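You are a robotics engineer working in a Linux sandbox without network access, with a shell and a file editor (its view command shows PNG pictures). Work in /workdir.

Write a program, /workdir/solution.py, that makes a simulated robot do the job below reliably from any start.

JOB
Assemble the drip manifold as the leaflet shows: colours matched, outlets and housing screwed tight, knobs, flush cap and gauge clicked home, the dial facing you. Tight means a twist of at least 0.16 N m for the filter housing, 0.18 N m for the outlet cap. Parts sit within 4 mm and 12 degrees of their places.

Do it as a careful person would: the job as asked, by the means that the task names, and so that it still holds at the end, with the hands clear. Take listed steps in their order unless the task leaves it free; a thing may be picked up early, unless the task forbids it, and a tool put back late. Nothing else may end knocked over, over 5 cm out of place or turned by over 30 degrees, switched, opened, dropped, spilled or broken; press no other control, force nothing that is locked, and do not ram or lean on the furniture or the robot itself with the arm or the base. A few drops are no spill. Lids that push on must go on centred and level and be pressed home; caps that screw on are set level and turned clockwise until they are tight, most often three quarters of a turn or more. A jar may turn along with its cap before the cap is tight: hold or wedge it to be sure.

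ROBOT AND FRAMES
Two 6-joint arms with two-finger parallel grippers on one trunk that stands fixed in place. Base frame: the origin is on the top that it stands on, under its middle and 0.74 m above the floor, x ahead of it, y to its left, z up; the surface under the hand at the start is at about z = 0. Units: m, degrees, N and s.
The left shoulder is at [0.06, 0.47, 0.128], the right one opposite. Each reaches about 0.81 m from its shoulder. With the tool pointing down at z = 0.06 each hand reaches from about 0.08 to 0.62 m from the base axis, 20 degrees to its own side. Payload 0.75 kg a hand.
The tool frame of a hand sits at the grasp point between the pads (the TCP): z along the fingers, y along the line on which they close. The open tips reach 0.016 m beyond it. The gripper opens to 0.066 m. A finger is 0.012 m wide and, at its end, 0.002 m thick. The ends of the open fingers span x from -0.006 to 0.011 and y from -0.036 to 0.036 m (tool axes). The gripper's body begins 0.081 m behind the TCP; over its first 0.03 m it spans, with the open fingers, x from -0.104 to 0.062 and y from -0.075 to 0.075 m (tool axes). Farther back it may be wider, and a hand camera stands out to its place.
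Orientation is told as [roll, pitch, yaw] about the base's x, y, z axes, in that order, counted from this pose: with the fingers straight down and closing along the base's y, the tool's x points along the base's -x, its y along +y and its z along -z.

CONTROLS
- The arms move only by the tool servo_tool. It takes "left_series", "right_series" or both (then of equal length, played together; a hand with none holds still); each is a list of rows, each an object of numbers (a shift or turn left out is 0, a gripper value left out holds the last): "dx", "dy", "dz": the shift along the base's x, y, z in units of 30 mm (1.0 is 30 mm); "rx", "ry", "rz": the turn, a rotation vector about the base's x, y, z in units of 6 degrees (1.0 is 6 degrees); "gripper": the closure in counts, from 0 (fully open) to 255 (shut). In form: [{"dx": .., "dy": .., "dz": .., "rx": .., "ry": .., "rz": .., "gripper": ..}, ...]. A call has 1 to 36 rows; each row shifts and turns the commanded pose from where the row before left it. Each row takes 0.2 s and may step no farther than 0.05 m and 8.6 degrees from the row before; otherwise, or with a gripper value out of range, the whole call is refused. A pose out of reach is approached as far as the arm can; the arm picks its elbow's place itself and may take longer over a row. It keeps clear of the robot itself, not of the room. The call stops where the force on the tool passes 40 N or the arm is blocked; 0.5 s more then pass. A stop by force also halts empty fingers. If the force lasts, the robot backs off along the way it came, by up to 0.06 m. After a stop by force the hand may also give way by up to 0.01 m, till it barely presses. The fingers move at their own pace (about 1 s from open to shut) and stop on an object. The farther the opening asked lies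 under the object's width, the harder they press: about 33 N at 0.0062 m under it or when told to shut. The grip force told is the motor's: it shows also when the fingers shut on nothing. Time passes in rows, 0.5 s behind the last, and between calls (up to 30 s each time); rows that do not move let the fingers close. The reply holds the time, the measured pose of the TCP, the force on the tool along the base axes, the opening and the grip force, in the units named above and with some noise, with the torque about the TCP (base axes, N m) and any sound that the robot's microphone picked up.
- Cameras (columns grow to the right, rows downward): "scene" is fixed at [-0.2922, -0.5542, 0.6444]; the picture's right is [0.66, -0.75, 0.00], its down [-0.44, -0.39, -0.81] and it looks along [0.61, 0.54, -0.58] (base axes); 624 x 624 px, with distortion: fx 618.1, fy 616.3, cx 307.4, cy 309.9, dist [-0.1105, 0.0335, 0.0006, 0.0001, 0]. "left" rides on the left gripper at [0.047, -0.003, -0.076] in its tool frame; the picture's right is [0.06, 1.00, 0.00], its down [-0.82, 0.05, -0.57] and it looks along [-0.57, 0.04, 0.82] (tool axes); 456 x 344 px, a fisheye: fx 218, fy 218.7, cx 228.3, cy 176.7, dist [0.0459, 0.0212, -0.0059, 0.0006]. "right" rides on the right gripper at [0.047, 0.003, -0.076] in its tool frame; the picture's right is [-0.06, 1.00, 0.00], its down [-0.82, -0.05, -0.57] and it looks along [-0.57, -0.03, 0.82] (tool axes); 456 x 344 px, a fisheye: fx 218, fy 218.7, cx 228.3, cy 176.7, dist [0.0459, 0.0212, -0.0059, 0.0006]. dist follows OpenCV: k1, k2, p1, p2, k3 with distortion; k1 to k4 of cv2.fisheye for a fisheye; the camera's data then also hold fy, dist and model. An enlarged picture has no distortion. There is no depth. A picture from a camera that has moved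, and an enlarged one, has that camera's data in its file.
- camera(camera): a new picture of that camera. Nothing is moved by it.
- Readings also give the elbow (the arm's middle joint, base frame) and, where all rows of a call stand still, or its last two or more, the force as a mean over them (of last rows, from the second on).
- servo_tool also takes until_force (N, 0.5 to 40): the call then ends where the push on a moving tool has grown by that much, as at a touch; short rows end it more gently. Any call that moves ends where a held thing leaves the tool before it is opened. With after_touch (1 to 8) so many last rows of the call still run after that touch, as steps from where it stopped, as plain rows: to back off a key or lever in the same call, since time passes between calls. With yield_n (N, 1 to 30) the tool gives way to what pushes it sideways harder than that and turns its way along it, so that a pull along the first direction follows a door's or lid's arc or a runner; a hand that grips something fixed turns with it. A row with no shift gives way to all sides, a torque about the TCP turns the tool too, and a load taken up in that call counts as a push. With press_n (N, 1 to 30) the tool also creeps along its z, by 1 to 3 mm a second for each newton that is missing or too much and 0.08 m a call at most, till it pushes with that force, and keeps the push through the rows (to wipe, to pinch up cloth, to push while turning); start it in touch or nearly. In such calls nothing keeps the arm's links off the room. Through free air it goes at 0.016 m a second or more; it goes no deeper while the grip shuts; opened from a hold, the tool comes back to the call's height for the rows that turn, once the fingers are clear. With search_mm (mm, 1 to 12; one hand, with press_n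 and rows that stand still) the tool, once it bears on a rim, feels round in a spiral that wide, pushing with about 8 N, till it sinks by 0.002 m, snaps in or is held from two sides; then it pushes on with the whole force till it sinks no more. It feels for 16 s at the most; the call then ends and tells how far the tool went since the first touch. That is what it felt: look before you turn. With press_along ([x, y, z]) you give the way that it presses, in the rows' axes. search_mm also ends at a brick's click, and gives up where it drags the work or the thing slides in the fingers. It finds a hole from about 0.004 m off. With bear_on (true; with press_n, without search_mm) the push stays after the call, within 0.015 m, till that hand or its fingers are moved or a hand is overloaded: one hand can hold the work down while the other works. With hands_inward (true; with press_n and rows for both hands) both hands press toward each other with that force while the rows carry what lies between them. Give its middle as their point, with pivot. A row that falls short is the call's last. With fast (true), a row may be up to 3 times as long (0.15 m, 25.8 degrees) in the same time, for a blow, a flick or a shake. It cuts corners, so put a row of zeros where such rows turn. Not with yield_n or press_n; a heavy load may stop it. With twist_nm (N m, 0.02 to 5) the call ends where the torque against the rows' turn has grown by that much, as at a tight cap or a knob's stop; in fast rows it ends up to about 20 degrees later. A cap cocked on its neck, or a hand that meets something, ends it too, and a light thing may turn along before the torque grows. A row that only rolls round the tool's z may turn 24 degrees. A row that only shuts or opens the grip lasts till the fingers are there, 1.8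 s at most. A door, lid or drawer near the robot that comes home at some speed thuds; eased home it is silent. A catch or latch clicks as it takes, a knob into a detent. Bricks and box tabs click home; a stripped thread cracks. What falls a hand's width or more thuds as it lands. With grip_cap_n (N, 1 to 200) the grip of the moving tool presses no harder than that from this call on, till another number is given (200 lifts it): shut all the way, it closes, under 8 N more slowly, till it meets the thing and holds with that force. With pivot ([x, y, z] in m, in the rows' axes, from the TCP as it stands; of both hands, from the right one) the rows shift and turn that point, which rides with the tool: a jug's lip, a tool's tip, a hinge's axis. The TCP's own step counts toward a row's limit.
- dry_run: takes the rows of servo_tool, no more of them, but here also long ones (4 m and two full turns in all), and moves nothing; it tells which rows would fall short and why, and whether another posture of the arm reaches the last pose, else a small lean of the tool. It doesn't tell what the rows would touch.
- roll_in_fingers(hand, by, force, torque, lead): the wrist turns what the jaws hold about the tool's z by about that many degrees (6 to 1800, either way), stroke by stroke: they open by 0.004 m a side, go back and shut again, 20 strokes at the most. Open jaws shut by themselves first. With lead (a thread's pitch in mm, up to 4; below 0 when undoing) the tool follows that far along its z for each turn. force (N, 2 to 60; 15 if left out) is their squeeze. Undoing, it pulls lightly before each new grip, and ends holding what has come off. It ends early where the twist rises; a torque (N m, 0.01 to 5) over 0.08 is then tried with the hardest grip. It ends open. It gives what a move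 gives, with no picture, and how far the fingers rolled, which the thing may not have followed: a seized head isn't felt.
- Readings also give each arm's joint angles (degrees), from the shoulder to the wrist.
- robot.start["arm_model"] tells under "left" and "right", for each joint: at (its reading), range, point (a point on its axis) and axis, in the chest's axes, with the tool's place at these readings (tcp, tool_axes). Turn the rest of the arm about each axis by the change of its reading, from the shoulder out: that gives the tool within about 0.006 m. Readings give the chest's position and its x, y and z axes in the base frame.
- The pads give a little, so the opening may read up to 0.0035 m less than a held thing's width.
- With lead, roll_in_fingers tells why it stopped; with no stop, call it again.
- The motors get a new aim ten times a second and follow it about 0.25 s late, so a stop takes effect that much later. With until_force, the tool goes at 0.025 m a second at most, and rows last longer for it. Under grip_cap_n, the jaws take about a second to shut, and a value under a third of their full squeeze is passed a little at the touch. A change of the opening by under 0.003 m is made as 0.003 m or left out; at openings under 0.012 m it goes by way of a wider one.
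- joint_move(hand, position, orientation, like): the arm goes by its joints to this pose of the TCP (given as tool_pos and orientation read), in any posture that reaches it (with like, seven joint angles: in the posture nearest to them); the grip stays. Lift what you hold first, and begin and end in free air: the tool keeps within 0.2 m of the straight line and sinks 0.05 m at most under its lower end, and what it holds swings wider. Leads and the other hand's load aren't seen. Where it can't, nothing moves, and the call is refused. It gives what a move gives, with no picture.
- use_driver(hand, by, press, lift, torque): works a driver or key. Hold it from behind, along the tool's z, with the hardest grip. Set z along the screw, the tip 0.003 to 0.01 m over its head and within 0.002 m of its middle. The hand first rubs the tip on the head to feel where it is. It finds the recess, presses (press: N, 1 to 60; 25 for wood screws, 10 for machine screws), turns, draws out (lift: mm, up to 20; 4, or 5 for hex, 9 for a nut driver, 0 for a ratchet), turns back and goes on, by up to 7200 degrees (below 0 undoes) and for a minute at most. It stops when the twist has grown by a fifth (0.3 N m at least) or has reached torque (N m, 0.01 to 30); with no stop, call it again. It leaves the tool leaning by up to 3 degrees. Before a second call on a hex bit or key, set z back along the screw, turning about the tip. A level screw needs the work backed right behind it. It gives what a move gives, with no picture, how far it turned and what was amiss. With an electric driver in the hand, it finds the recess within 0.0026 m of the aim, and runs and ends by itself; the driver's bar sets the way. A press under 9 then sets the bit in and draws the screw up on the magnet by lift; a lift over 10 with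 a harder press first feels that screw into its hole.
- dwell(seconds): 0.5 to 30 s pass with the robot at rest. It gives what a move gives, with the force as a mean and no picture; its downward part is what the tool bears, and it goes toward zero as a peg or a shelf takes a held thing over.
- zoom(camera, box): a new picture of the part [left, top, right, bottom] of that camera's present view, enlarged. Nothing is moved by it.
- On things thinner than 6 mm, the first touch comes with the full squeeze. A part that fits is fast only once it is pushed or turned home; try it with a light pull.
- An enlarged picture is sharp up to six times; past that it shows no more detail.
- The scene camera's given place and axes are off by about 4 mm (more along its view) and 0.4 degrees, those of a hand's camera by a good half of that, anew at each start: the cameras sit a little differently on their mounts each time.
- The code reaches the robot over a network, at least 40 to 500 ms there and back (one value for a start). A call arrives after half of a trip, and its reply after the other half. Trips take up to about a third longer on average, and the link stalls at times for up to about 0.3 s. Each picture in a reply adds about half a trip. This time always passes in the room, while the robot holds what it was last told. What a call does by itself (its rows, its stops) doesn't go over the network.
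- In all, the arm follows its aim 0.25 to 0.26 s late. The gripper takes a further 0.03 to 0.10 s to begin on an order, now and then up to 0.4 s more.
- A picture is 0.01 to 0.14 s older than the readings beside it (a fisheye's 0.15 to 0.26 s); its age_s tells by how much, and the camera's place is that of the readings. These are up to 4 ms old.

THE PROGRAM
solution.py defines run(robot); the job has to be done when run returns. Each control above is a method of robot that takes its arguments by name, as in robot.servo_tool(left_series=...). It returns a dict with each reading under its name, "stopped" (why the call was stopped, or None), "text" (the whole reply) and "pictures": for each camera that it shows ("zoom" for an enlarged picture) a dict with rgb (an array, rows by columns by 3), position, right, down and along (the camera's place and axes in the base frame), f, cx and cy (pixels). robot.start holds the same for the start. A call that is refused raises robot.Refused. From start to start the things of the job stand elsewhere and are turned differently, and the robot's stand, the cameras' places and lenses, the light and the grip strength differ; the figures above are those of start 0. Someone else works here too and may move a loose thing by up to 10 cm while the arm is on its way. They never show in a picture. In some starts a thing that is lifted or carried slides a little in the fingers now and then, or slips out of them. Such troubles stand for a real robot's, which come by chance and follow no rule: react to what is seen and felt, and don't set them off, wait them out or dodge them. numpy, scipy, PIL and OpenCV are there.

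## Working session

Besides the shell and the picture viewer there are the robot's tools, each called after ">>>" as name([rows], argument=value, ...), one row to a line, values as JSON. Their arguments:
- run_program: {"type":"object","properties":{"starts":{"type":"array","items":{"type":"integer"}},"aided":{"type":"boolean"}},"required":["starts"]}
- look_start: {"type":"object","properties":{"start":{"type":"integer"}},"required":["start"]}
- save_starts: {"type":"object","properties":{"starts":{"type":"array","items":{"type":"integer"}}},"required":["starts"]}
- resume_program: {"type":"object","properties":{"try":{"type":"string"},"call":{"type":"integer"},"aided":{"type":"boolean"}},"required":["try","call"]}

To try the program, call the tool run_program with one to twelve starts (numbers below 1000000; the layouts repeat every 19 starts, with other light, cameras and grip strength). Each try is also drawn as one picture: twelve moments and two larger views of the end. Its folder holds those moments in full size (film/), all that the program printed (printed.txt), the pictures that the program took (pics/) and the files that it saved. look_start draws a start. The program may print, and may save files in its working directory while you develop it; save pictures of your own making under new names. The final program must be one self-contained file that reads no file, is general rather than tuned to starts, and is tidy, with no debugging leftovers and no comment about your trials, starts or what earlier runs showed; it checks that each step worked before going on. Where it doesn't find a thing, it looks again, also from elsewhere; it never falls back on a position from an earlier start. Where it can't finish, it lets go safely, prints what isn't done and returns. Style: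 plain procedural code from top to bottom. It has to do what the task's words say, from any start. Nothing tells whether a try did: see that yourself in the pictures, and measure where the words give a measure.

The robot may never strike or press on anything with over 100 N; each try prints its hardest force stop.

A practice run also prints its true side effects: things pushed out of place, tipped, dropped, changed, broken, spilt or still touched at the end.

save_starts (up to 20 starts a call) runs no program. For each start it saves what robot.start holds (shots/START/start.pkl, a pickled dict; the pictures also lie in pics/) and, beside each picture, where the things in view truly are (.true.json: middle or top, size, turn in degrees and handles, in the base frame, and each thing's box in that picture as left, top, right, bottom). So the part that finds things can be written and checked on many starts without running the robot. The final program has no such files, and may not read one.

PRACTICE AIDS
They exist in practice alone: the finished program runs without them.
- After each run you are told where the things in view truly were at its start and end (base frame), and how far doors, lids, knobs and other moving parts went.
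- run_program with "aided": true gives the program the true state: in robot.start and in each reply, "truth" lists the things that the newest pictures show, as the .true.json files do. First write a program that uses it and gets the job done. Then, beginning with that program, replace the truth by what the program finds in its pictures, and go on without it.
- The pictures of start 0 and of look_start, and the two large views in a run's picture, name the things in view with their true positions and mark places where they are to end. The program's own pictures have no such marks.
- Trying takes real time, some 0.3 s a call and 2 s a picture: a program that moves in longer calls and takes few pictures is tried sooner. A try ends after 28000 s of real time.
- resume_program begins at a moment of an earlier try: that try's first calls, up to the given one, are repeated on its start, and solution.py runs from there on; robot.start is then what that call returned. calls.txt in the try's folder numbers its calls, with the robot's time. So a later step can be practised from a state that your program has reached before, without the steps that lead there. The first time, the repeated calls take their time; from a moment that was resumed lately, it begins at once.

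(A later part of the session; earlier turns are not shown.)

```bash
cd /workdir; cat > tmp/sum.sh <<'E'
for d in /workdir/runs/$1_*; do echo "== ${d##*/} $(tail -1 $d/printed.txt | cut -c1-80)"; grep -E "TROUBLE" $d/dev.txt | sed 's/TROUBLE //; s/: stopped in row.*limit/ /; s/ (the readings.*//' | cut -c1-110 | head -${2:-8}; done
E
bash tmp/sum.sh 036
```

```text
== 036_start33 The manifold is assembled.
== 036_start34 The manifold is assembled.
#213 what was taken for the insert does not look like it
#844 the marker is not home
== 036_start35 Not done: housing, flush cap, gauge, green marker, orange marker, blue marker, r
#481 what was taken for the cap does not look like it
#573 there is no way to take the housing
#575 there is no way to take the housing
#577 there is no way to take the housing
#577 there is no way to take the housing
#579 there is no way to take the housing
#579 there is no way to take the housing
#581 there is no way to take the housing
== 036_start36 The manifold is assembled.
#200 what was taken for the insert does not look like it
#608 there is no way to take the housing
#870 the marker would not go in
#886 what was taken for the marker does not look like it
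== 036_start37 Not done: gauge, green marker, orange marker, blue marker, red marker.
#129 what was taken for the knob does not look like it
== 036_start38 Not done: housing, flush cap, gauge, green marker, orange marker, blue marker, r
#596 the manifold is not where it was
#599 the left arm was stopped on its way  at 40 N
#602 the left arm was stopped on its way  at 40 N
#605 the left arm was stopped on its way  at 40 N
#680 no housing is to be seen
#750 no housing is to be seen
#822 no housing is to be seen
#892 no housing is to be seen
== 036_start39 The manifold is assembled.
#657 the gauge is not where it was
#661 the gauge is not where it was
#665 the gauge is not where it was
== 036_start40 The manifold is assembled.
#579 there is no way to take the housing
#581 there is no way to take the housing
== 036_start42 The manifold is assembled.
#128 what was taken for the knob does not look like it
#526 the cap is not home
#773 the hand cannot get at the gauge
#873 the marker is not home
== 036_start43 The manifold is assembled.
#106 what was taken for the knob does not look like it
#248 the left hand cannot get there
#900 the marker would not go in
#914 what was taken for the marker does not look like it
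== 036_start44 The manifold is assembled.
#764 the marker would not go in
#777 the marker is not where it was
== 036_start50 The manifold is assembled.
#554 the housing is not where it was
```

```bash
cd /workdir; bash tmp/sum.sh 036 | cut -c1-220 | head -120; wc -l src/*.py
```

```text
== 036_start33 The manifold is assembled.
== 036_start34 The manifold is assembled.
#213 what was taken for the insert does not look like it
#844 the marker is not home
== 036_start35 Not done: housing, flush cap, gauge, green marker, orange marker, blue marker, r
#481 what was taken for the cap does not look like it
#573 there is no way to take the housing
#575 there is no way to take the housing
#577 there is no way to take the housing
#577 there is no way to take the housing
#579 there is no way to take the housing
#579 there is no way to take the housing
#581 there is no way to take the housing
== 036_start36 The manifold is assembled.
#200 what was taken for the insert does not look like it
#608 there is no way to take the housing
#870 the marker would not go in
#886 what was taken for the marker does not look like it
== 036_start37 Not done: gauge, green marker, orange marker, blue marker, red marker.
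#129 what was taken for the knob does not look like it
== 036_start38 Not done: housing, flush cap, gauge, green marker, orange marker, blue marker, r
#596 the manifold is not where it was
#599 the left arm was stopped on its way  at 40 N
#602 the left arm was stopped on its way  at 40 N
#605 the left arm was stopped on its way  at 40 N
#680 no housing is to be seen
#750 no housing is to be seen
#822 no housing is to be seen
#892 no housing is to be seen
== 036_start39 The manifold is assembled.
#657 the gauge is not where it was
#661 the gauge is not where it was
#665 the gauge is not where it was
== 036_start40 The manifold is assembled.
#579 there is no way to take the housing
#581 there is no way to take the housing
== 036_start42 The manifold is assembled.
#128 what was taken for the knob does not look like it
#526 the cap is not home
#773 the hand cannot get at the gauge
#873 the marker is not home
== 036_start43 The manifold is assembled.
#106 what was taken for the knob does not look like it
#248 the left hand cannot get there
#900 the marker would not go in
#914 what was taken for the marker does not look like it
== 036_start44 The manifold is assembled.
#764 the marker would not go in
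#777 the marker is not where it was
== 036_start50 The manifold is assembled.
#554 the housing is not where it was
  109 src/s1_math.py
  260 src/s2_vision.py
   60 src/s3_shapes.py
  173 src/s4_arm.py
  108 src/s5_sight.py
  255 src/s6_find.py
  141 src/s7_move.py
  160 src/s8_plan.py
  357 src/s9_handle.py
  176 src/sa_survey.py
  234 src/sb_run.py
 2033 total
```

```bash
cd /workdir; cat src/s1_math.py src/s3_shapes.py src/s4_arm.py
```

```text
"""Assembles the drip manifold as its leaflet shows.

Every thing is described by a few rods and boxes. Their edges are matched with the hand cameras' pictures. That tells
where the parts lie, how they sit in the fingers and, from the manifold, where the hands truly are.
Poses are 4x4 matrices in metres, in the base frame. Shapes are given in millimetres.
"""
from collections import namedtuple
from itertools import product

import cv2
import numpy as np
from numpy.linalg import inv, norm
from scipy.optimize import minimize
from scipy.spatial.transform import Rotation

MM = 0.001
DEG = np.pi / 180
HANDS = ('left', 'right')
UP, DOWN = (0, 0, 1), [0, 0, -1]


class Trouble(Exception):
    """A step did not work."""


class Record:
    """Named values."""

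    def __init__(self, **values):
        vars(self).update(values)


# ---------------------------------------------------------------- poses

def unit(v):
    v = np.asarray(v, float)
    return v / (norm(v, axis=-1, keepdims=True) + 1e-15)


def shifted(x=0.0, y=0.0, z=0.0):
    pose = np.eye(4)
    pose[:3, 3] = x, y, z
    return pose


def turned(x=0.0, y=0.0, z=0.0):
    """The turn by a rotation vector."""
    pose = np.eye(4)
    pose[:3, :3] = cv2.Rodrigues(np.array([x, y, z], float))[0]
    return pose


def from_twist(twist):
    return shifted(*twist[:3]) @ turned(*twist[3:])


def to_twist(pose):
    return np.r_[pose[:3, 3], Rotation.from_matrix(pose[:3, :3]).as_rotvec()]


def difference(goal, pose):
    """Shift and turn, along the base's axes, that take pose to goal."""
    return np.r_[goal[:3, 3] - pose[:3, 3], Rotation.from_matrix(goal[:3, :3] @ pose[:3, :3].T).as_rotvec()]


def is_near(pose, other, distance, angle):
    way = difference(pose, other)
    return norm(way[:3]) < distance and norm(way[3:]) < angle


def carry(pose, points):
    return np.asarray(points, float) @ pose[:3, :3].T + pose[:3, 3]


def moved_to(pose, point):
    return shifted(*(point - pose[:3, 3])) @ pose


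def turned_about(frame, angle):
    """The turn about a frame's z that looks clockwise from above."""
    return frame @ turned(z=-angle) @ inv(frame)


def wrap(angle):
    return (angle + np.pi) % (2 * np.pi) - np.pi


def heading(vector):
    return np.arctan2(vector[1], vector[0])


def angle_between(a, b):
    return np.arccos(np.clip(unit(a) @ unit(b), -1, 1))


def aligning(a, b):
    """The least turn that lays direction a on direction b."""
    return turned(*unit(np.cross(a, b)) * angle_between(a, b))


def tilt_of(tool):
    """How far the fingers are from pointing straight down."""
    return np.arccos(np.clip(-tool[2, 2], -1, 1))


def pointing(point, yaw, lean=0.0):
    """A tool pose with the fingers down, then leaned so that they point ahead, along the yaw."""
    return shifted(*point) @ turned(z=yaw) @ turned(y=np.pi - lean)


# ---------------------------------------------------------------- the things

GREY, BLACK, HOLE, WHITE = (100, 103, 108), (30, 32, 34), (11, 11, 13), (163, 166, 166)
BRASS, WOOD, CLEAR, STEEL = (155, 125, 38), (165, 127, 84), (126, 147, 160), (140, 140, 143)
BOARD, TABLE, MIRROR = (138, 134, 112), (116, 140, 119), (100, 120, 103)
COLOURS = {'green': (48, 100, 62), 'orange': (165, 92, 37), 'blue': (37, 73, 128), 'red': (130, 33, 39)}
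GROUND = [box(TABLE, -2000, 2000, -2000, 2000, -10, 0)]

# The manifold's frame lies on the table under the first outlet: x away from the robot, y to its left.
LINES = (0, -64, -128, -192)
VALVE_X, LABEL_X, RAIL_X, PORT_Y, FILTER_Y, BOARD_TOP = -45.2, -70, 43, 60, 124, 18.2


def manifold_shape(labels):
    shape = [box(BOARD, -82, 58, -240, 184, 0, BOARD_TOP), box(BLACK, 33.2, 52.5, -220, 28, 18, 42.3, 'ts')]
    pipe = [rod(GREY, 16.5, -215, 170), rod(GREY, 19, -236, -215), rod(BRASS, 18, 170, 196, 'tbs')]
    shape += placed(pipe, shifted(z=37.5 * MM) @ turned(x=-np.pi / 2))
    for y, label in zip(LINES, labels):
        shape += [box(COLOURS[label], LABEL_X - 8.5, LABEL_X + 8.5, y - 24, y + 24, 18, BOARD_TOP + 0.05, 't'),
                  rod(GREY, 16, 37, 63, y=y), rod((120, 123, 130), 13.35, 63, 78, 't', y=y),
                  rod((45, 46, 50), 8.4, 78, 78.05, 't', y=y), box(GREY, VALVE_X, 0, y - 7, y + 7, 24, 40),
                  rod(GREY, 11, 18, 47, 't', VALVE_X, y), rod(BRASS, 3.3, 47, 56, 'tbs', VALVE_X, y),
                  box(HOLE, RAIL_X - 2.6, RAIL_X + 2.6, y - 7.4, y + 7.4, 42.3, 42.35, 't')]
    shape += [rod(GREY, 11.7, 37, 70.7, y=PORT_Y), rod((45, 95, 170), 10, 70.7, 72.2, 't', y=PORT_Y),
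              rod(BLACK, 6.4, 72.2, 72.25, 't', y=PORT_Y), rod(BLACK, 24, 18, 62.4, 'ts', y=FILTER_Y),
              rod(BLACK, 19, 62.4, 74.2, 'ts', y=FILTER_Y), rod(HOLE, 13.45, 74.2, 74.25, 't', y=FILTER_Y)]
    return shape + [box(BLACK, -24, 24, y - 5, y + 5, 18, 40.5) for y in (88, -32, -160)]


# The markers lean a little in their rack.
RACK_SLOTS = [shifted(x * MM, 0, 17 * MM) @ turned(y=3 * DEG) @ shifted(z=-12 * MM) for x in (-69, -23, 23, 69)]


def part_shape(kind, colour=None):
    """A part as it stands in the manifold, with the origin at its lower end."""
    tint = COLOURS.get(colour)
    if kind == 'knob':
        return [rod((120, 124, 124), 12.1, 0, 14.7, 'bs'), rod((190, 193, 193), 12.1, 14.7, 15, 't')]
    if kind == 'insert':
        return [rod(tint, 7.4, 0, 16.3, 'bs'), rod(tint, 12.5, 16.3, 24.2, 'tbs')]
    if kind == 'cap':
        return [rod(BLACK, 18, 0, 23, 'tbs'), rod(BLACK, 3, 23, 42, 'ts')]
    if kind == 'screen':
        return [rod(WHITE, 13, 0, 8.5, 'tbs'), rod(GREY, 12.8, 8.5, 50, 's'), rod(WHITE, 13, 50, 58, 'tbs'),
                rod(BLACK, 8.5, 58, 58.05, 't')]
    if kind == 'housing':
        return [rod(BLACK, 27, 0, 18, 'tbs'), rod(CLEAR, 23.1, 18, 59.3, 'ts'), rod(CLEAR, 4.9, 59.3, 69, 'ts')]
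    if kind == 'flush cap':
        return [rod(BRASS, 11, 0, 15, 'tbs')]
    if kind == 'gauge':
        case = [rod(WHITE, 22, -10.2, -10, 'b'), rod(MIRROR, 22, -10, 10), rod(STEEL, 22, 10, 10.2, 't')]
        stem = [rod(BRASS, 5.8, 0, 15, 'bs'), rod(BRASS, 10, 15, 25, 'bs')]
        return stem + placed(case, shifted(z=45 * MM) @ turned(y=np.pi / 2))
    if kind == 'stand':
        return [box(WOOD, -28, 28, -28, 28, 0, 18, 't'), rod(BLACK, 6.6, 18, 18.05, 't')]
    if kind == 'rack':
        return [box(WOOD, -95, 95, -25.3, 25.3, 0, 28, 't')]
    return [box(tint, -2, 2, -7, 7, 0, 69, 'bs'), box(tint, -2, 2, -22, 22, 69, 102, 'tbs')]


# ---------------------------------------------------------------- the arms

GIVE = np.array([0.45, 0.455, 0.4, 1.3, 0.8, 2.5]) * DEG         # how far each joint trails its command, per N m
PLAY = GIVE * [[-0.25, -2.5, -1.7, -0.11, -0.33, -0.04], [0.3, 1.7, 1.4, 0.11, 0.35, 0.04]]      # by friction alone
LOWEST = np.array([-170, -80, 20, -150, 18, -168]) * DEG         # joint angles as joints_for counts them
HIGHEST = np.array([170, 76, 160, 150, 118, 168]) * DEG
STILL = [{}]


def tool_reading(reply, hand):
    pose = shifted(*reply[hand + '_tool_pos'])
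    pose[:3, :3] = Rotation.from_euler('xyz', reply[hand + '_orientation'], degrees=True).as_matrix() * (-1, 1, -1)
    return pose


def camera_reading(pic):
    pose = shifted(*pic['position'])
    pose[:3, :3] = Rotation.from_matrix(np.array([pic['right'], pic['down'], pic['along']]).T).as_matrix()
    return pose


def new_arm(start, hand):
    model, lens = start['arm_model'][hand], dict(start['pictures'][hand])
    shoulder, elbow, wrist = (np.array(model['point'][joint]) for joint in (1, 3, 5))
    lens['size'] = lens.pop('rgb').shape[1::-1]
    return Record(
        hand=hand, side=np.sign(shoulder[1]), shoulder=shoulder + start['chest position'], lens=lens,
        lengths=(norm(elbow - shoulder), norm(wrist - elbow), norm(model['tcp'] - wrist)),
        mount=inv(tool_reading(start, hand)) @ camera_reading(lens), errors=3 + 21 * HANDS.index(hand),
        held=None, grasp=np.eye(4), width=0.055, gain=np.ones(3), failed=[])


def pose_for(arm, joints):
    upper, fore, hand = arm.lengths
    elbow = shifted(*arm.shoulder) @ turned(z=joints[0]) @ turned(y=joints[1]) @ shifted(z=upper)
    wrist = elbow @ turned(y=joints[2]) @ shifted(z=fore)
    return wrist @ turned(z=joints[3]) @ turned(y=joints[4]) @ turned(z=joints[5]) @ shifted(z=hand)


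def joints_for(arm, pose):
    """Waist, shoulder, elbow, forearm roll, wrist pitch and wrist roll. Out of reach, the elbow is straight."""
    upper, fore, hand = arm.lengths
    wrist = pose[:3, 3] - hand * pose[:3, 2] - arm.shoulder
    elbow = np.arccos(np.clip((wrist @ wrist - upper ** 2 - fore ** 2) / (2 * upper * fore), -1, 1))
    shoulder = np.arctan2(norm(wrist[:2]), wrist[2]) - np.arctan2(fore * np.sin(elbow), upper + fore * np.cos(elbow))
    rest = (inv(turned(z=heading(wrist)) @ turned(y=shoulder + elbow)) @ pose)[:3, :3]
    return np.array([heading(wrist), shoulder, elbow, heading(rest[:, 2]), np.arccos(np.clip(rest[2, 2], -1, 1)),
                     np.arctan2(rest[2, 1], -rest[2, 0])])


def leeway(arm, pose):
    """How far the joints are from their limits. Below zero, the pose is out of reach."""
    joints = joints_for(arm, pose)
    return min((joints - LOWEST).min(), (HIGHEST - joints).min())


# The readings are off. A Kalman filter holds the manifold's x, y and yaw and, for each arm, the offsets of its joints
# (6), of its base (3), of its camera (6) and a rest that changes as the arm moves (6).
ARM_DOUBT = np.r_[np.array([1, 0.6, 0.8, 2.5, 2, 3]) * DEG, 0.7 * MM, 0.7 * MM, 3 * MM,
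                  np.full(3, 2.2 * MM), np.full(3, 0.25 * DEG), np.full(3, 0.6 * MM), np.full(3, 0.15 * DEG)]


def true_tool(arm, reading, errors):
    own = errors[arm.errors:]
    return shifted(*own[6:9]) @ pose_for(arm, joints_for(arm, reading) + own[:6]) @ from_twist(own[15:21])


def true_mount(arm, errors):
    return arm.mount @ from_twist(errors[arm.errors + 9:arm.errors + 15])


def true_board(errors):
    return shifted(*errors[:2]) @ turned(z=errors[2])


def tool_pose(job, arm):
    return true_tool(arm, tool_reading(job.reply, arm.hand), job.errors)


def reading_for(job, arm, pose):
    own = job.errors[arm.errors:]
    return pose_for(arm, joints_for(arm, shifted(*-own[6:9]) @ pose @ inv(from_twist(own[15:21]))) - own[:6])


def note_reply(job, reply):
    """Keeps the newest readings. The passing part of an arm's error fades with the way that it has gone."""
    for arm in job.arms:
        way = difference(tool_reading(reply, arm.hand), tool_reading(job.reply, arm.hand))
        fade = np.ones(len(job.errors))
        passing = slice(arm.errors + 15, arm.errors + 21)
        fade[passing] = np.exp(-norm(way[:3]) / 0.15 - norm(way[3:]) / 1.0)
        job.errors *= fade
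        job.doubt *= np.outer(fade, fade)
        job.doubt[passing, passing] += np.diag((1 - fade[passing] ** 2) * ARM_DOUBT[15:] ** 2)
    job.reply = reply


def row_of(step):
    return dict(zip(('dx', 'dy', 'dz', 'rx', 'ry', 'rz'), map(float, np.r_[step[:3] / 0.03, step[3:] / (6 * DEG)])))


def against_sag(arm, joints):
    """The pose to command so that the arm's own weight leaves the joints at these angles."""
    outward = pose_for(arm, joints)[:2, 2] @ (np.cos(joints[0]), np.sin(joints[0]))
    elbow = 0.47 * np.sin(joints[1] + joints[2]) + 0.3 * outward
    return pose_for(arm, joints - np.array([0, 0.84 * np.sin(joints[1]) + elbow, elbow, 0, 0, 0]) * DEG)


def rows_through(arm, commands, stride=0.045, turn=8.4):
    """Rows that lead the joints' commands from the first set of angles through the others."""
    rows, poses = [], [against_sag(arm, command) for command in commands]
    for here, there in zip(poses, poses[1:]):
        step = difference(there, here)
        count = int(np.ceil(max(norm(step[:3]) / stride, norm(step[3:]) / (turn * DEG), 1e-6)))
        rows += [row_of(step / count)] * count
    return rows


def fell_short(job):
    return 'out of reach' in job.reply['text']


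def servo(job, arm, rows, **options):
    """Plays rows, unless the arm is stopped or falls short. Returns why it was stopped, if it was."""
    for first in range(0, len(rows), 36):
        try:
            note_reply(job, job.robot.servo_tool(**{arm.hand + '_series': rows[first:first + 36]}, **options))
        except job.robot.Refused as refusal:
            raise Trouble('a move was refused: %s' % refusal)
        job.heard += job.reply.get('heard', '')
        if job.reply['stopped'] or job.reply.get('heard') or fell_short(job):  #D
            DEV.log('   reply:', job.reply['stopped'], '| heard', job.reply.get('heard'), [v for k, v in job.reply.items() if 'out of reach' in k])  #D
        if arm.held and 'left the tool' in (job.reply['stopped'] or ''):
            raise Trouble('the %s left the fingers' % arm.held.kind)
        if job.reply['stopped'] or fell_short(job):
            break
    return job.reply['stopped']


def joints_at(job, arm, pose):
    return joints_for(arm, reading_for(job, arm, pose))


def joint_state(job, arm):
    """The joints' angles and, reckoned from the motors' torque, how far their commands lead them."""
    joints = joints_for(arm, tool_reading(job.reply, arm.hand))
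    wrists = [pose_for(arm, joints + step) @ shifted(z=-arm.lengths[2]) for step in np.eye(7, 6, -1) * 1e-6]
    slopes = np.array([difference(wrist, wrists[0]) for wrist in wrists[1:]]) / 1e-6
    force = job.reply.get(arm.hand + '_mean force', job.reply[arm.hand + '_ft_force'])
    lead = -GIVE * (slopes @ np.r_[force, job.reply[arm.hand + '_wrist_torque']])
    return joints, 0.4 * lead + 0.6 * np.clip(lead, *PLAY)


def commands_for(job, arm, path):
    """The present command, and those that take the joints along a path in spite of their friction."""
    here, lead = joint_state(job, arm)
    commands = [here + lead]
    for there in path:
        here, lead = there, np.clip(lead + 6 * (there - here), *PLAY)
        commands.append(there + lead)
    return commands


def follow(job, arm, poses, stride=0.045, **options):
    commands = commands_for(job, arm, [joints_at(job, arm, pose) for pose in poses])
    return servo(job, arm, rows_through(arm, commands, stride) + STILL, **options)


def relax(job, arm):
    """Takes the command back to where the arm is, so that it presses no more."""
    joints, lead = joint_state(job, arm)
    servo(job, arm, rows_through(arm, [joints + lead, joints]))
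```

```bash
cd /workdir; cat src/s7_move.py src/s8_plan.py
```

```text
# ---------------------------------------------------------------- moving about

# The gripper's rail, its camera, the bracket opposite and the wrist, as boxes in the tool's frame (mm).
HAND_BOXES = [(-25, 25, -75, 75, -105, -81), (30, 62, -12, 12, -95, -68), (-104, -25, -22, 22, -150, -86),
              (-35, 35, -35, 35, -230, -105)]
HAND_BODY = np.array([(x, y, z) for x0, x1, y0, y1, z0, z1 in HAND_BOXES for x in np.linspace(x0, x1, 4)
                      for y in np.linspace(y0, y1, 2 + (y1 - y0) // 20) for z in np.linspace(z0, z1, 3)]) * MM
TIP = 0.016
OVERHEAD = 0.165
RUN_UP = np.array([0.5, 1.2, 1.0, 0.6, 0.8, 0.6]) * DEG
SHOULDER = np.eye(6)[1]


def hand_points(opening):
    """Points on the hand's surface, in the tool's frame."""
    points = [HAND_BODY]
    for hull in FINGER:
        levels = np.array(hull)[::-1]
        z = np.linspace(levels[0, 0], levels[-1, 0], 12)
        width, inner, outer = (np.interp(z, levels[:, 0], column) for column in levels.T[1:])
        points += [np.c_[x * width, side * (opening / 2 / MM + face), z] * MM
                   for x in (-1, 0, 1) for face in (inner, outer) for side in (-1, 1)]
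    return np.vstack(points)


def shape_points(shape):
    """Points on a shape's surface."""
    around = np.arange(8) * np.pi / 4
    ring = np.c_[np.cos(around), np.sin(around)]
    return np.vstack([carry(solid.frame, np.c_[ring if solid.round else ring.round(), np.full(8, z)])
                      for solid in shape for z in (-1, 0, 1)])


def clearance(points, solids, enough=0.012):
    """The least distance between points and solids, as far as it is under what is enough."""
    frames = np.array([solid.frame for solid in solids])
    extent = abs(frames[:, :3, :3]).sum(2) + enough
    near = ((frames[:, :3, 3] + extent > points.min(0)) & (frames[:, :3, 3] - extent < points.max(0))).all(1)
    for number in np.flatnonzero(near):
        halves = norm(frames[number, :3, :3], axis=0)
        local = abs((points - frames[number, :3, 3]) @ (frames[number, :3, :3] / halves))
        beyond = local - halves
        if solids[number].round:
            beyond[:, :2] = (norm(local[:, :2], axis=1) - halves[0])[:, None] * (1, 0) - (0, 1)
        enough = min(enough, (norm(np.maximum(beyond, 0), axis=1) + np.minimum(beyond.max(1), 0)).min())
    return enough


def obstacles(job, but=None):
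    """Everything that stands on the table, except one thing."""
    solids = placed(job.board.shape, true_board(job.errors)) + job.fixtures
    return solids + [solid for thing in job.things if thing is not but and not thing.arm
                     for solid in placed(thing.shape, pose_of(job, thing))]


def grip_row(opening):
    return {'gripper': float(np.clip((0.066 - opening) / 0.00026, 0, 255))}


def set_grip(job, arm, opening):
    servo(job, arm, [grip_row(opening)])
    return job.reply[arm.hand + '_opening']


def within_reach(arm, pose):
    """The pose, drawn in, pushed out or leaned outwards until the arm can take it."""
    outward = unit((pose[:3, 3] - arm.shoulder) * (1, 1, 0))
    for step, (shift, lean) in product(range(40), ((-0.005, 0), (0.005, 0), (0, DEG))):
        tried = moved_to(turned(*np.cross(outward, UP) * lean * step) @ pose, pose[:3, 3] + outward * shift * step)
        if leeway(arm, tried) >= 0:
            return tried
    return pose


def raised(arm, pose, height):
    return within_reach(arm, shifted(z=height) @ pose)


def overhead(arm, pose):
    """The pose, raised until hand and load pass over everything."""
    points = hand_points(0.066)
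    if arm.held:
        points = np.vstack([points, carry(arm.held.pose, shape_points(arm.held.shape))])
    return raised(arm, pose, max(0, OVERHEAD - carry(pose, points)[:, 2].min()))


def upward(arm, pose):
    """Poses on the way from a pose to the height for travelling."""
    top = overhead(arm, pose)
    return [raised(arm, pose, height) for height in np.arange(0.04, top[2, 3] - pose[2, 3] - 0.01, 0.04)] + [top]


def travel(job, arm, goal, opening=None):
    """Goes up, across and down to a pose. The fingers open or close on the way across."""
    job.aim = arm, goal
    for _ in range(3):
        rise, descent = upward(arm, tool_pose(job, arm)), upward(arm, goal)[::-1]
        first, last = joints_for(arm, rise[-1]), joints_for(arm, descent[0])
        shares = np.linspace(0, 1, 2 + int(abs(last - first).max() / (15 * DEG)))[1:-1]
        across = [overhead(arm, pose_for(arm, first + share * (last - first))) for share in shares]
        commands = commands_for(job, arm, [joints_at(job, arm, pose) for pose in rise + across + descent + [goal]])
        rows = rows_through(arm, commands, 0.049) + STILL
        if opening is not None:
            rows[len(rise)] = dict(rows[len(rise)], **grip_row(opening))
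        if servo(job, arm, rows):
            raise Trouble('the %s arm was stopped on its way: %s' % (arm.hand, job.reply['stopped']))
        if not fell_short(job) or is_near(tool_pose(job, arm), goal, 0.025, 10 * DEG):
            return
    raise Trouble('the %s arm cannot get there' % arm.hand)


def approach(job, arm, goal, back=0.02, again=False, stride=0.005):
    """Friction swallows small moves and fast ones scatter. So this one takes a run-up from above and arrives slowly."""
    there = joints_at(job, arm, goal)
    run_up = there - joints_at(job, arm, raised(arm, goal, back))
    run_up = np.where(run_up < -0.3 * RUN_UP, -1, 1) * np.maximum(abs(run_up), RUN_UP)
    lead = joint_state(job, arm)[1] if again else np.where(run_up > 0, PLAY[1], PLAY[0])
    rows = rows_through(arm, commands_for(job, arm, [there - run_up]) + [there - run_up + lead])
    rows.insert(-1, {})
    if servo(job, arm, rows + rows_through(arm, [there - run_up + lead, there + lead], stride) + STILL):
        raise Trouble('the %s hand met something: %s' % (arm.hand, job.reply['stopped']))
    if fell_short(job) and not is_near(tool_pose(job, arm), goal, 0.008, 5 * DEG):
        raise Trouble('the %s hand cannot get there' % arm.hand)


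def dip(job, arm, depth):
    """Lowers the tool a little by the shoulder alone, which keeps it best on its line."""
    joints, lead = joint_state(job, arm)
    angle = depth / norm((tool_pose(job, arm)[:3, 3] - arm.shoulder)[:2]) + max(0, PLAY[1, 1] - lead[1])
    servo(job, arm, rows_through(arm, [joints + lead, joints + lead + SHOULDER * angle], 0.005) + STILL)


def make_way(job, arm):
    """Takes the other arm to its own side."""
    other = job.arms[arm is job.arms[0]]
    if norm(tool_pose(job, other)[:3, 3] - rest_pose(other)[:3, 3]) > 0.05:
        travel(job, other, rest_pose(other))


def rest_pose(arm):
    return pointing((0.31, 0.5 * arm.side, 0.24), 0)
# ---------------------------------------------------------------- planning a move

# How a kind of thing is gripped, standing and otherwise: its width there and the fingertips' height on it (mm).
GRIPS = {'knob': ([(25.8, 3.5)], [(25.8, 8)]), 'insert': ([(25, 18)], [(25, 20.5)]), 'cap': ([(36, 7)], [(36, 12)]),
         'screen': ([(26, 33)], [(26, 33)]), 'housing': ([(46.2, 33)], [(46.2, 35)]),
         'flush cap': ([(22, 3.5)], [(22, 8)]), 'gauge': ([(20.4, 38)], [(44, 45), (20, 12.5)]),
         'marker': ([(4, 79)], [(44, 85)])}
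SPINS = [turned(z=spin * DEG) for spin in range(0, 360, 15)]
BENT = 37 * DEG       # with a straighter elbow, the joints' friction alone comes near the force that stops the arm


def grasps_of(thing):
    """Widths and tool poses in the thing's frame. Flat things are taken by their faces where they stand."""
    upright = is_upright(thing.pose)
    yaws = (0,) if thing.kind in ROUND else (90, -90) if upright else (0, 180)
    for width, tips in np.array(GRIPS[thing.kind][not upright]) * MM:
        hand = hand_points(width + 0.004)
        for yaw, lean in product(np.array(yaws) * DEG, np.arange(-150, 151, 7.5) * DEG):
            if upright:
                grasp = pointing((0, 0, tips + 0.006 * abs(np.sin(lean))), yaw, lean) @ shifted(z=-TIP)
            else:
                grasp = pointing((0, 0, tips), yaw, lean) @ shifted(z=0.003 - TIP)
            if clearance(carry(grasp, hand), thing.shape) > 0:
                yield width, grasp


def alike(thing, pose):
    """The poses in which a thing looks the same and can be gripped with the fingers level."""
    if thing.kind not in ROUND:
        return [pose]
    return [pose @ spin for spin in (SPINS if abs(pose[2, 2]) > 0.9 else SPINS[::12])]


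def above_table(tool):
    """The pose, raised if need be so that the fingertips stay off the table."""
    lowest = carry(tool, [(-0.006, 0, TIP), (0.006, 0, TIP)])[:, 2].min()
    return shifted(z=max(0, 0.001 - lowest)) @ tool


def in_range(arm, tool, entry, bent=0.0):
    """Whether the arm reaches a pose, and the same so much higher, with a little to spare."""
    spare = unit((tool[:3, 3] - arm.shoulder) * (1, 1, 0)) * 0.005 + (0, 0, entry)
    return min(leeway(arm, tool), leeway(arm, shifted(*spare) @ tool)) > 0 and joints_for(arm, tool)[2] > bent


def room_for(arm, solids, tool, hand):
    """The least room that the hand has on its way down to a pose."""
    points = np.vstack([carry(raised(arm, tool, height), hand) for height in (0, 0.03, 0.07, 0.12)])
    return min(clearance(points, solids), carry(tool, HAND_BODY)[:, 2].min() - 0.006)


def room_in_turning(arm, solids, start, end, grasp, hand):
    """The least room that the hand has while it turns a thing on the spot."""
    tools = [turned_about(start, angle) @ start @ grasp for angle in np.linspace(0, difference(start, end)[5], 8)]
    if min(leeway(arm, tool) for tool in tools) < 0 or np.ptp([joints_for(arm, tool)[5] for tool in tools]) > np.pi:
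        return 0.0
    return min(clearance(carry(tool, hand), solids) for tool in tools)


def cost_of_room(room):
    return ((0.012 - room) / 0.003) ** 2 if room > 0.0015 else np.inf


def free_turn(arm, solids, seat, grasp, hand):
    """How far the hand can go round a seat's axis from a grasp: back (below zero) and clockwise."""
    limits = []
    for sense in (-1, 1):
        for angle in np.arange(10, 310, 10) * sense * DEG:
            tool = turned_about(seat, angle) @ seat @ grasp
            if (not in_range(arm, tool, 0.01, BENT) or sense * joints_for(arm, tool)[5] > 152 * DEG
                    or clearance(carry(tool, hand), solids) < 0.003):
                break
        limits.append(angle - sense * 10 * DEG)
    return limits


def best_frame(arm, solids, frames, grasp, hand, place=None):
    """The cost of the best of several poses for a thing in this grasp, and that pose."""
    entry, bent = (place.entry + 0.008, BENT) if place else (0.02, 0)
    options, best = [], (np.inf, None)
    for frame in frames:
        tool = above_table(frame @ grasp)
        if tilt_of(tool) < 67 * DEG and in_range(arm, tool, entry, bent):
            joints = joints_for(arm, tool)
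            facing = place.view * angle_between(tool[:3, 0] * (1, 1, 0), place.camera) if place else 0.6 * joints[5]
            failures = sum(is_near(moved_to(failed, failed[:3, 3] * (1, 1, 0) + tool[:3, 3] * UP), tool, 0.03, 25 * DEG)
                           for failed in arm.failed)
            cost = (tilt_of(tool) / (15 * DEG)) ** 2 + abs(facing) + 0.5 * abs(joints[3]) + 2 * failures ** 2
            options.append((cost, frame, tool))
    for cost, frame, tool in sorted(options, key=lambda option: option[0]):
        if cost >= best[0]:
            break
        cost += cost_of_room(room_for(arm, solids, tool, hand))
        if cost < best[0]:
            best = cost, frame
    if place and place.twist and best[0] < np.inf:
        back, forth = free_turn(arm, solids, best[1], grasp, hand)
        return best[0] + (200 * DEG / (forth - back + DEG)) ** 2, best[1]
    return best


def plan_move(job, arms, thing, frames, place=None):
    """The best arm and grasp for taking a thing to one of these poses, if there is any."""
    def least_cost(grip):
        return sum((tilt_of(frame @ grip[1]) / (15 * DEG)) ** 2 for frame in (pose, frames[0]))

    solids, pose, best = obstacles(job, thing), pose_of(job, thing), None
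    for width, grasp in sorted(grasps_of(thing), key=least_cost):
        if least_cost((width, grasp)) > (best.cost if best else 42):
            break
        for arm, gap in product(arms, (0.02, 0.012)):
            opening = min(width + gap, 0.066)
            leaving = hand_points(min(width + 0.011, 0.066))
            cost, start = best_frame(arm, solids, alike(thing, pose), grasp, hand_points(opening),
                                     place if thing.base is job.board else None)
            more, end = best_frame(arm, solids, frames, grasp, leaving, place) if cost < np.inf else (np.inf, None)
            cost += more + 2 * (gap < 0.02)
            if cost < np.inf and thing.base is job.board:
                cost += cost_of_room(room_in_turning(arm, solids, start, end, grasp, leaving))
            if cost < (best.cost if best else np.inf):
                best = Record(cost=cost, arm=arm, thing=thing, grasp=grasp, start=start, end=end, width=width,
                              opening=opening, room=room_for(arm, solids, end @ grasp, leaving),
                              tilt=tilt_of(end @ grasp))
    return best


def free_spots(job, thing, arm):
    """Spots on the table with room round them and within an arm's easy reach, the best first."""
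    solids, spots = obstacles(job, thing), []
    here = pose_of(job, thing)[:3, 3]
    near = here if norm((here - arm.shoulder)[:2]) < 0.5 else (0.22, 0)
    for x in np.arange(0.1, 0.5, 0.02):
        for y in np.arange(-0.4, 0.41, 0.02):
            if 0.24 < np.hypot(x - arm.shoulder[0], y - arm.shoulder[1]) < 0.55:
                room = clearance(np.array([(x, y, 0.01), (x, y, 0.06)]), solids, 0.07)
                if room > 0.035:
                    spots.append((np.hypot(x - near[0], y - near[1]) - 3 * room, x, y))
    return [shifted(x, y) for _, x, y in sorted(spots)]


def plan_setting_down(job, thing, arm, tilt):
    """A move to a spot from which this arm can take the thing on: from above, or, if it is to lie, by its upper end."""
    def handy(frame):
        return any(best_frame(arm, solids, alike(thing, frame), grasp, hand_points(min(width + 0.02, 0.066)))[0]
                   < (20 if tilt else 3) for width, grasp in onward)

    rest, solids, plans = resting(thing.shape, turned(y=tilt * DEG)), obstacles(job, thing), []
    onward = [(width, grasp) for width, grasp in grasps_of(new_thing(thing.kind, thing.colour, rest))
              if abs(tilt_of(grasp) - 45 * DEG * bool(tilt)) < DEG and width > 0.015]
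    for rank, spot in enumerate(free_spots(job, thing, arm)[:48:4]):
        frames = [spot @ spin @ rest for spin in SPINS]
        frames = list(filter(handy, frames)) if tilt else frames * handy(frames[0])
        plan = plan_move(job, job.arms, thing, frames) if frames else None
        if plan:
            plans.append((plan.cost + rank / 2, rank, plan))
            if plan.room > 0.008 and plan.tilt < 10 * DEG + abs(np.arccos(pose_of(job, thing)[2, 2]) - abs(tilt) * DEG) / 2:
                break
    return min(plans)[2] if plans else None
```

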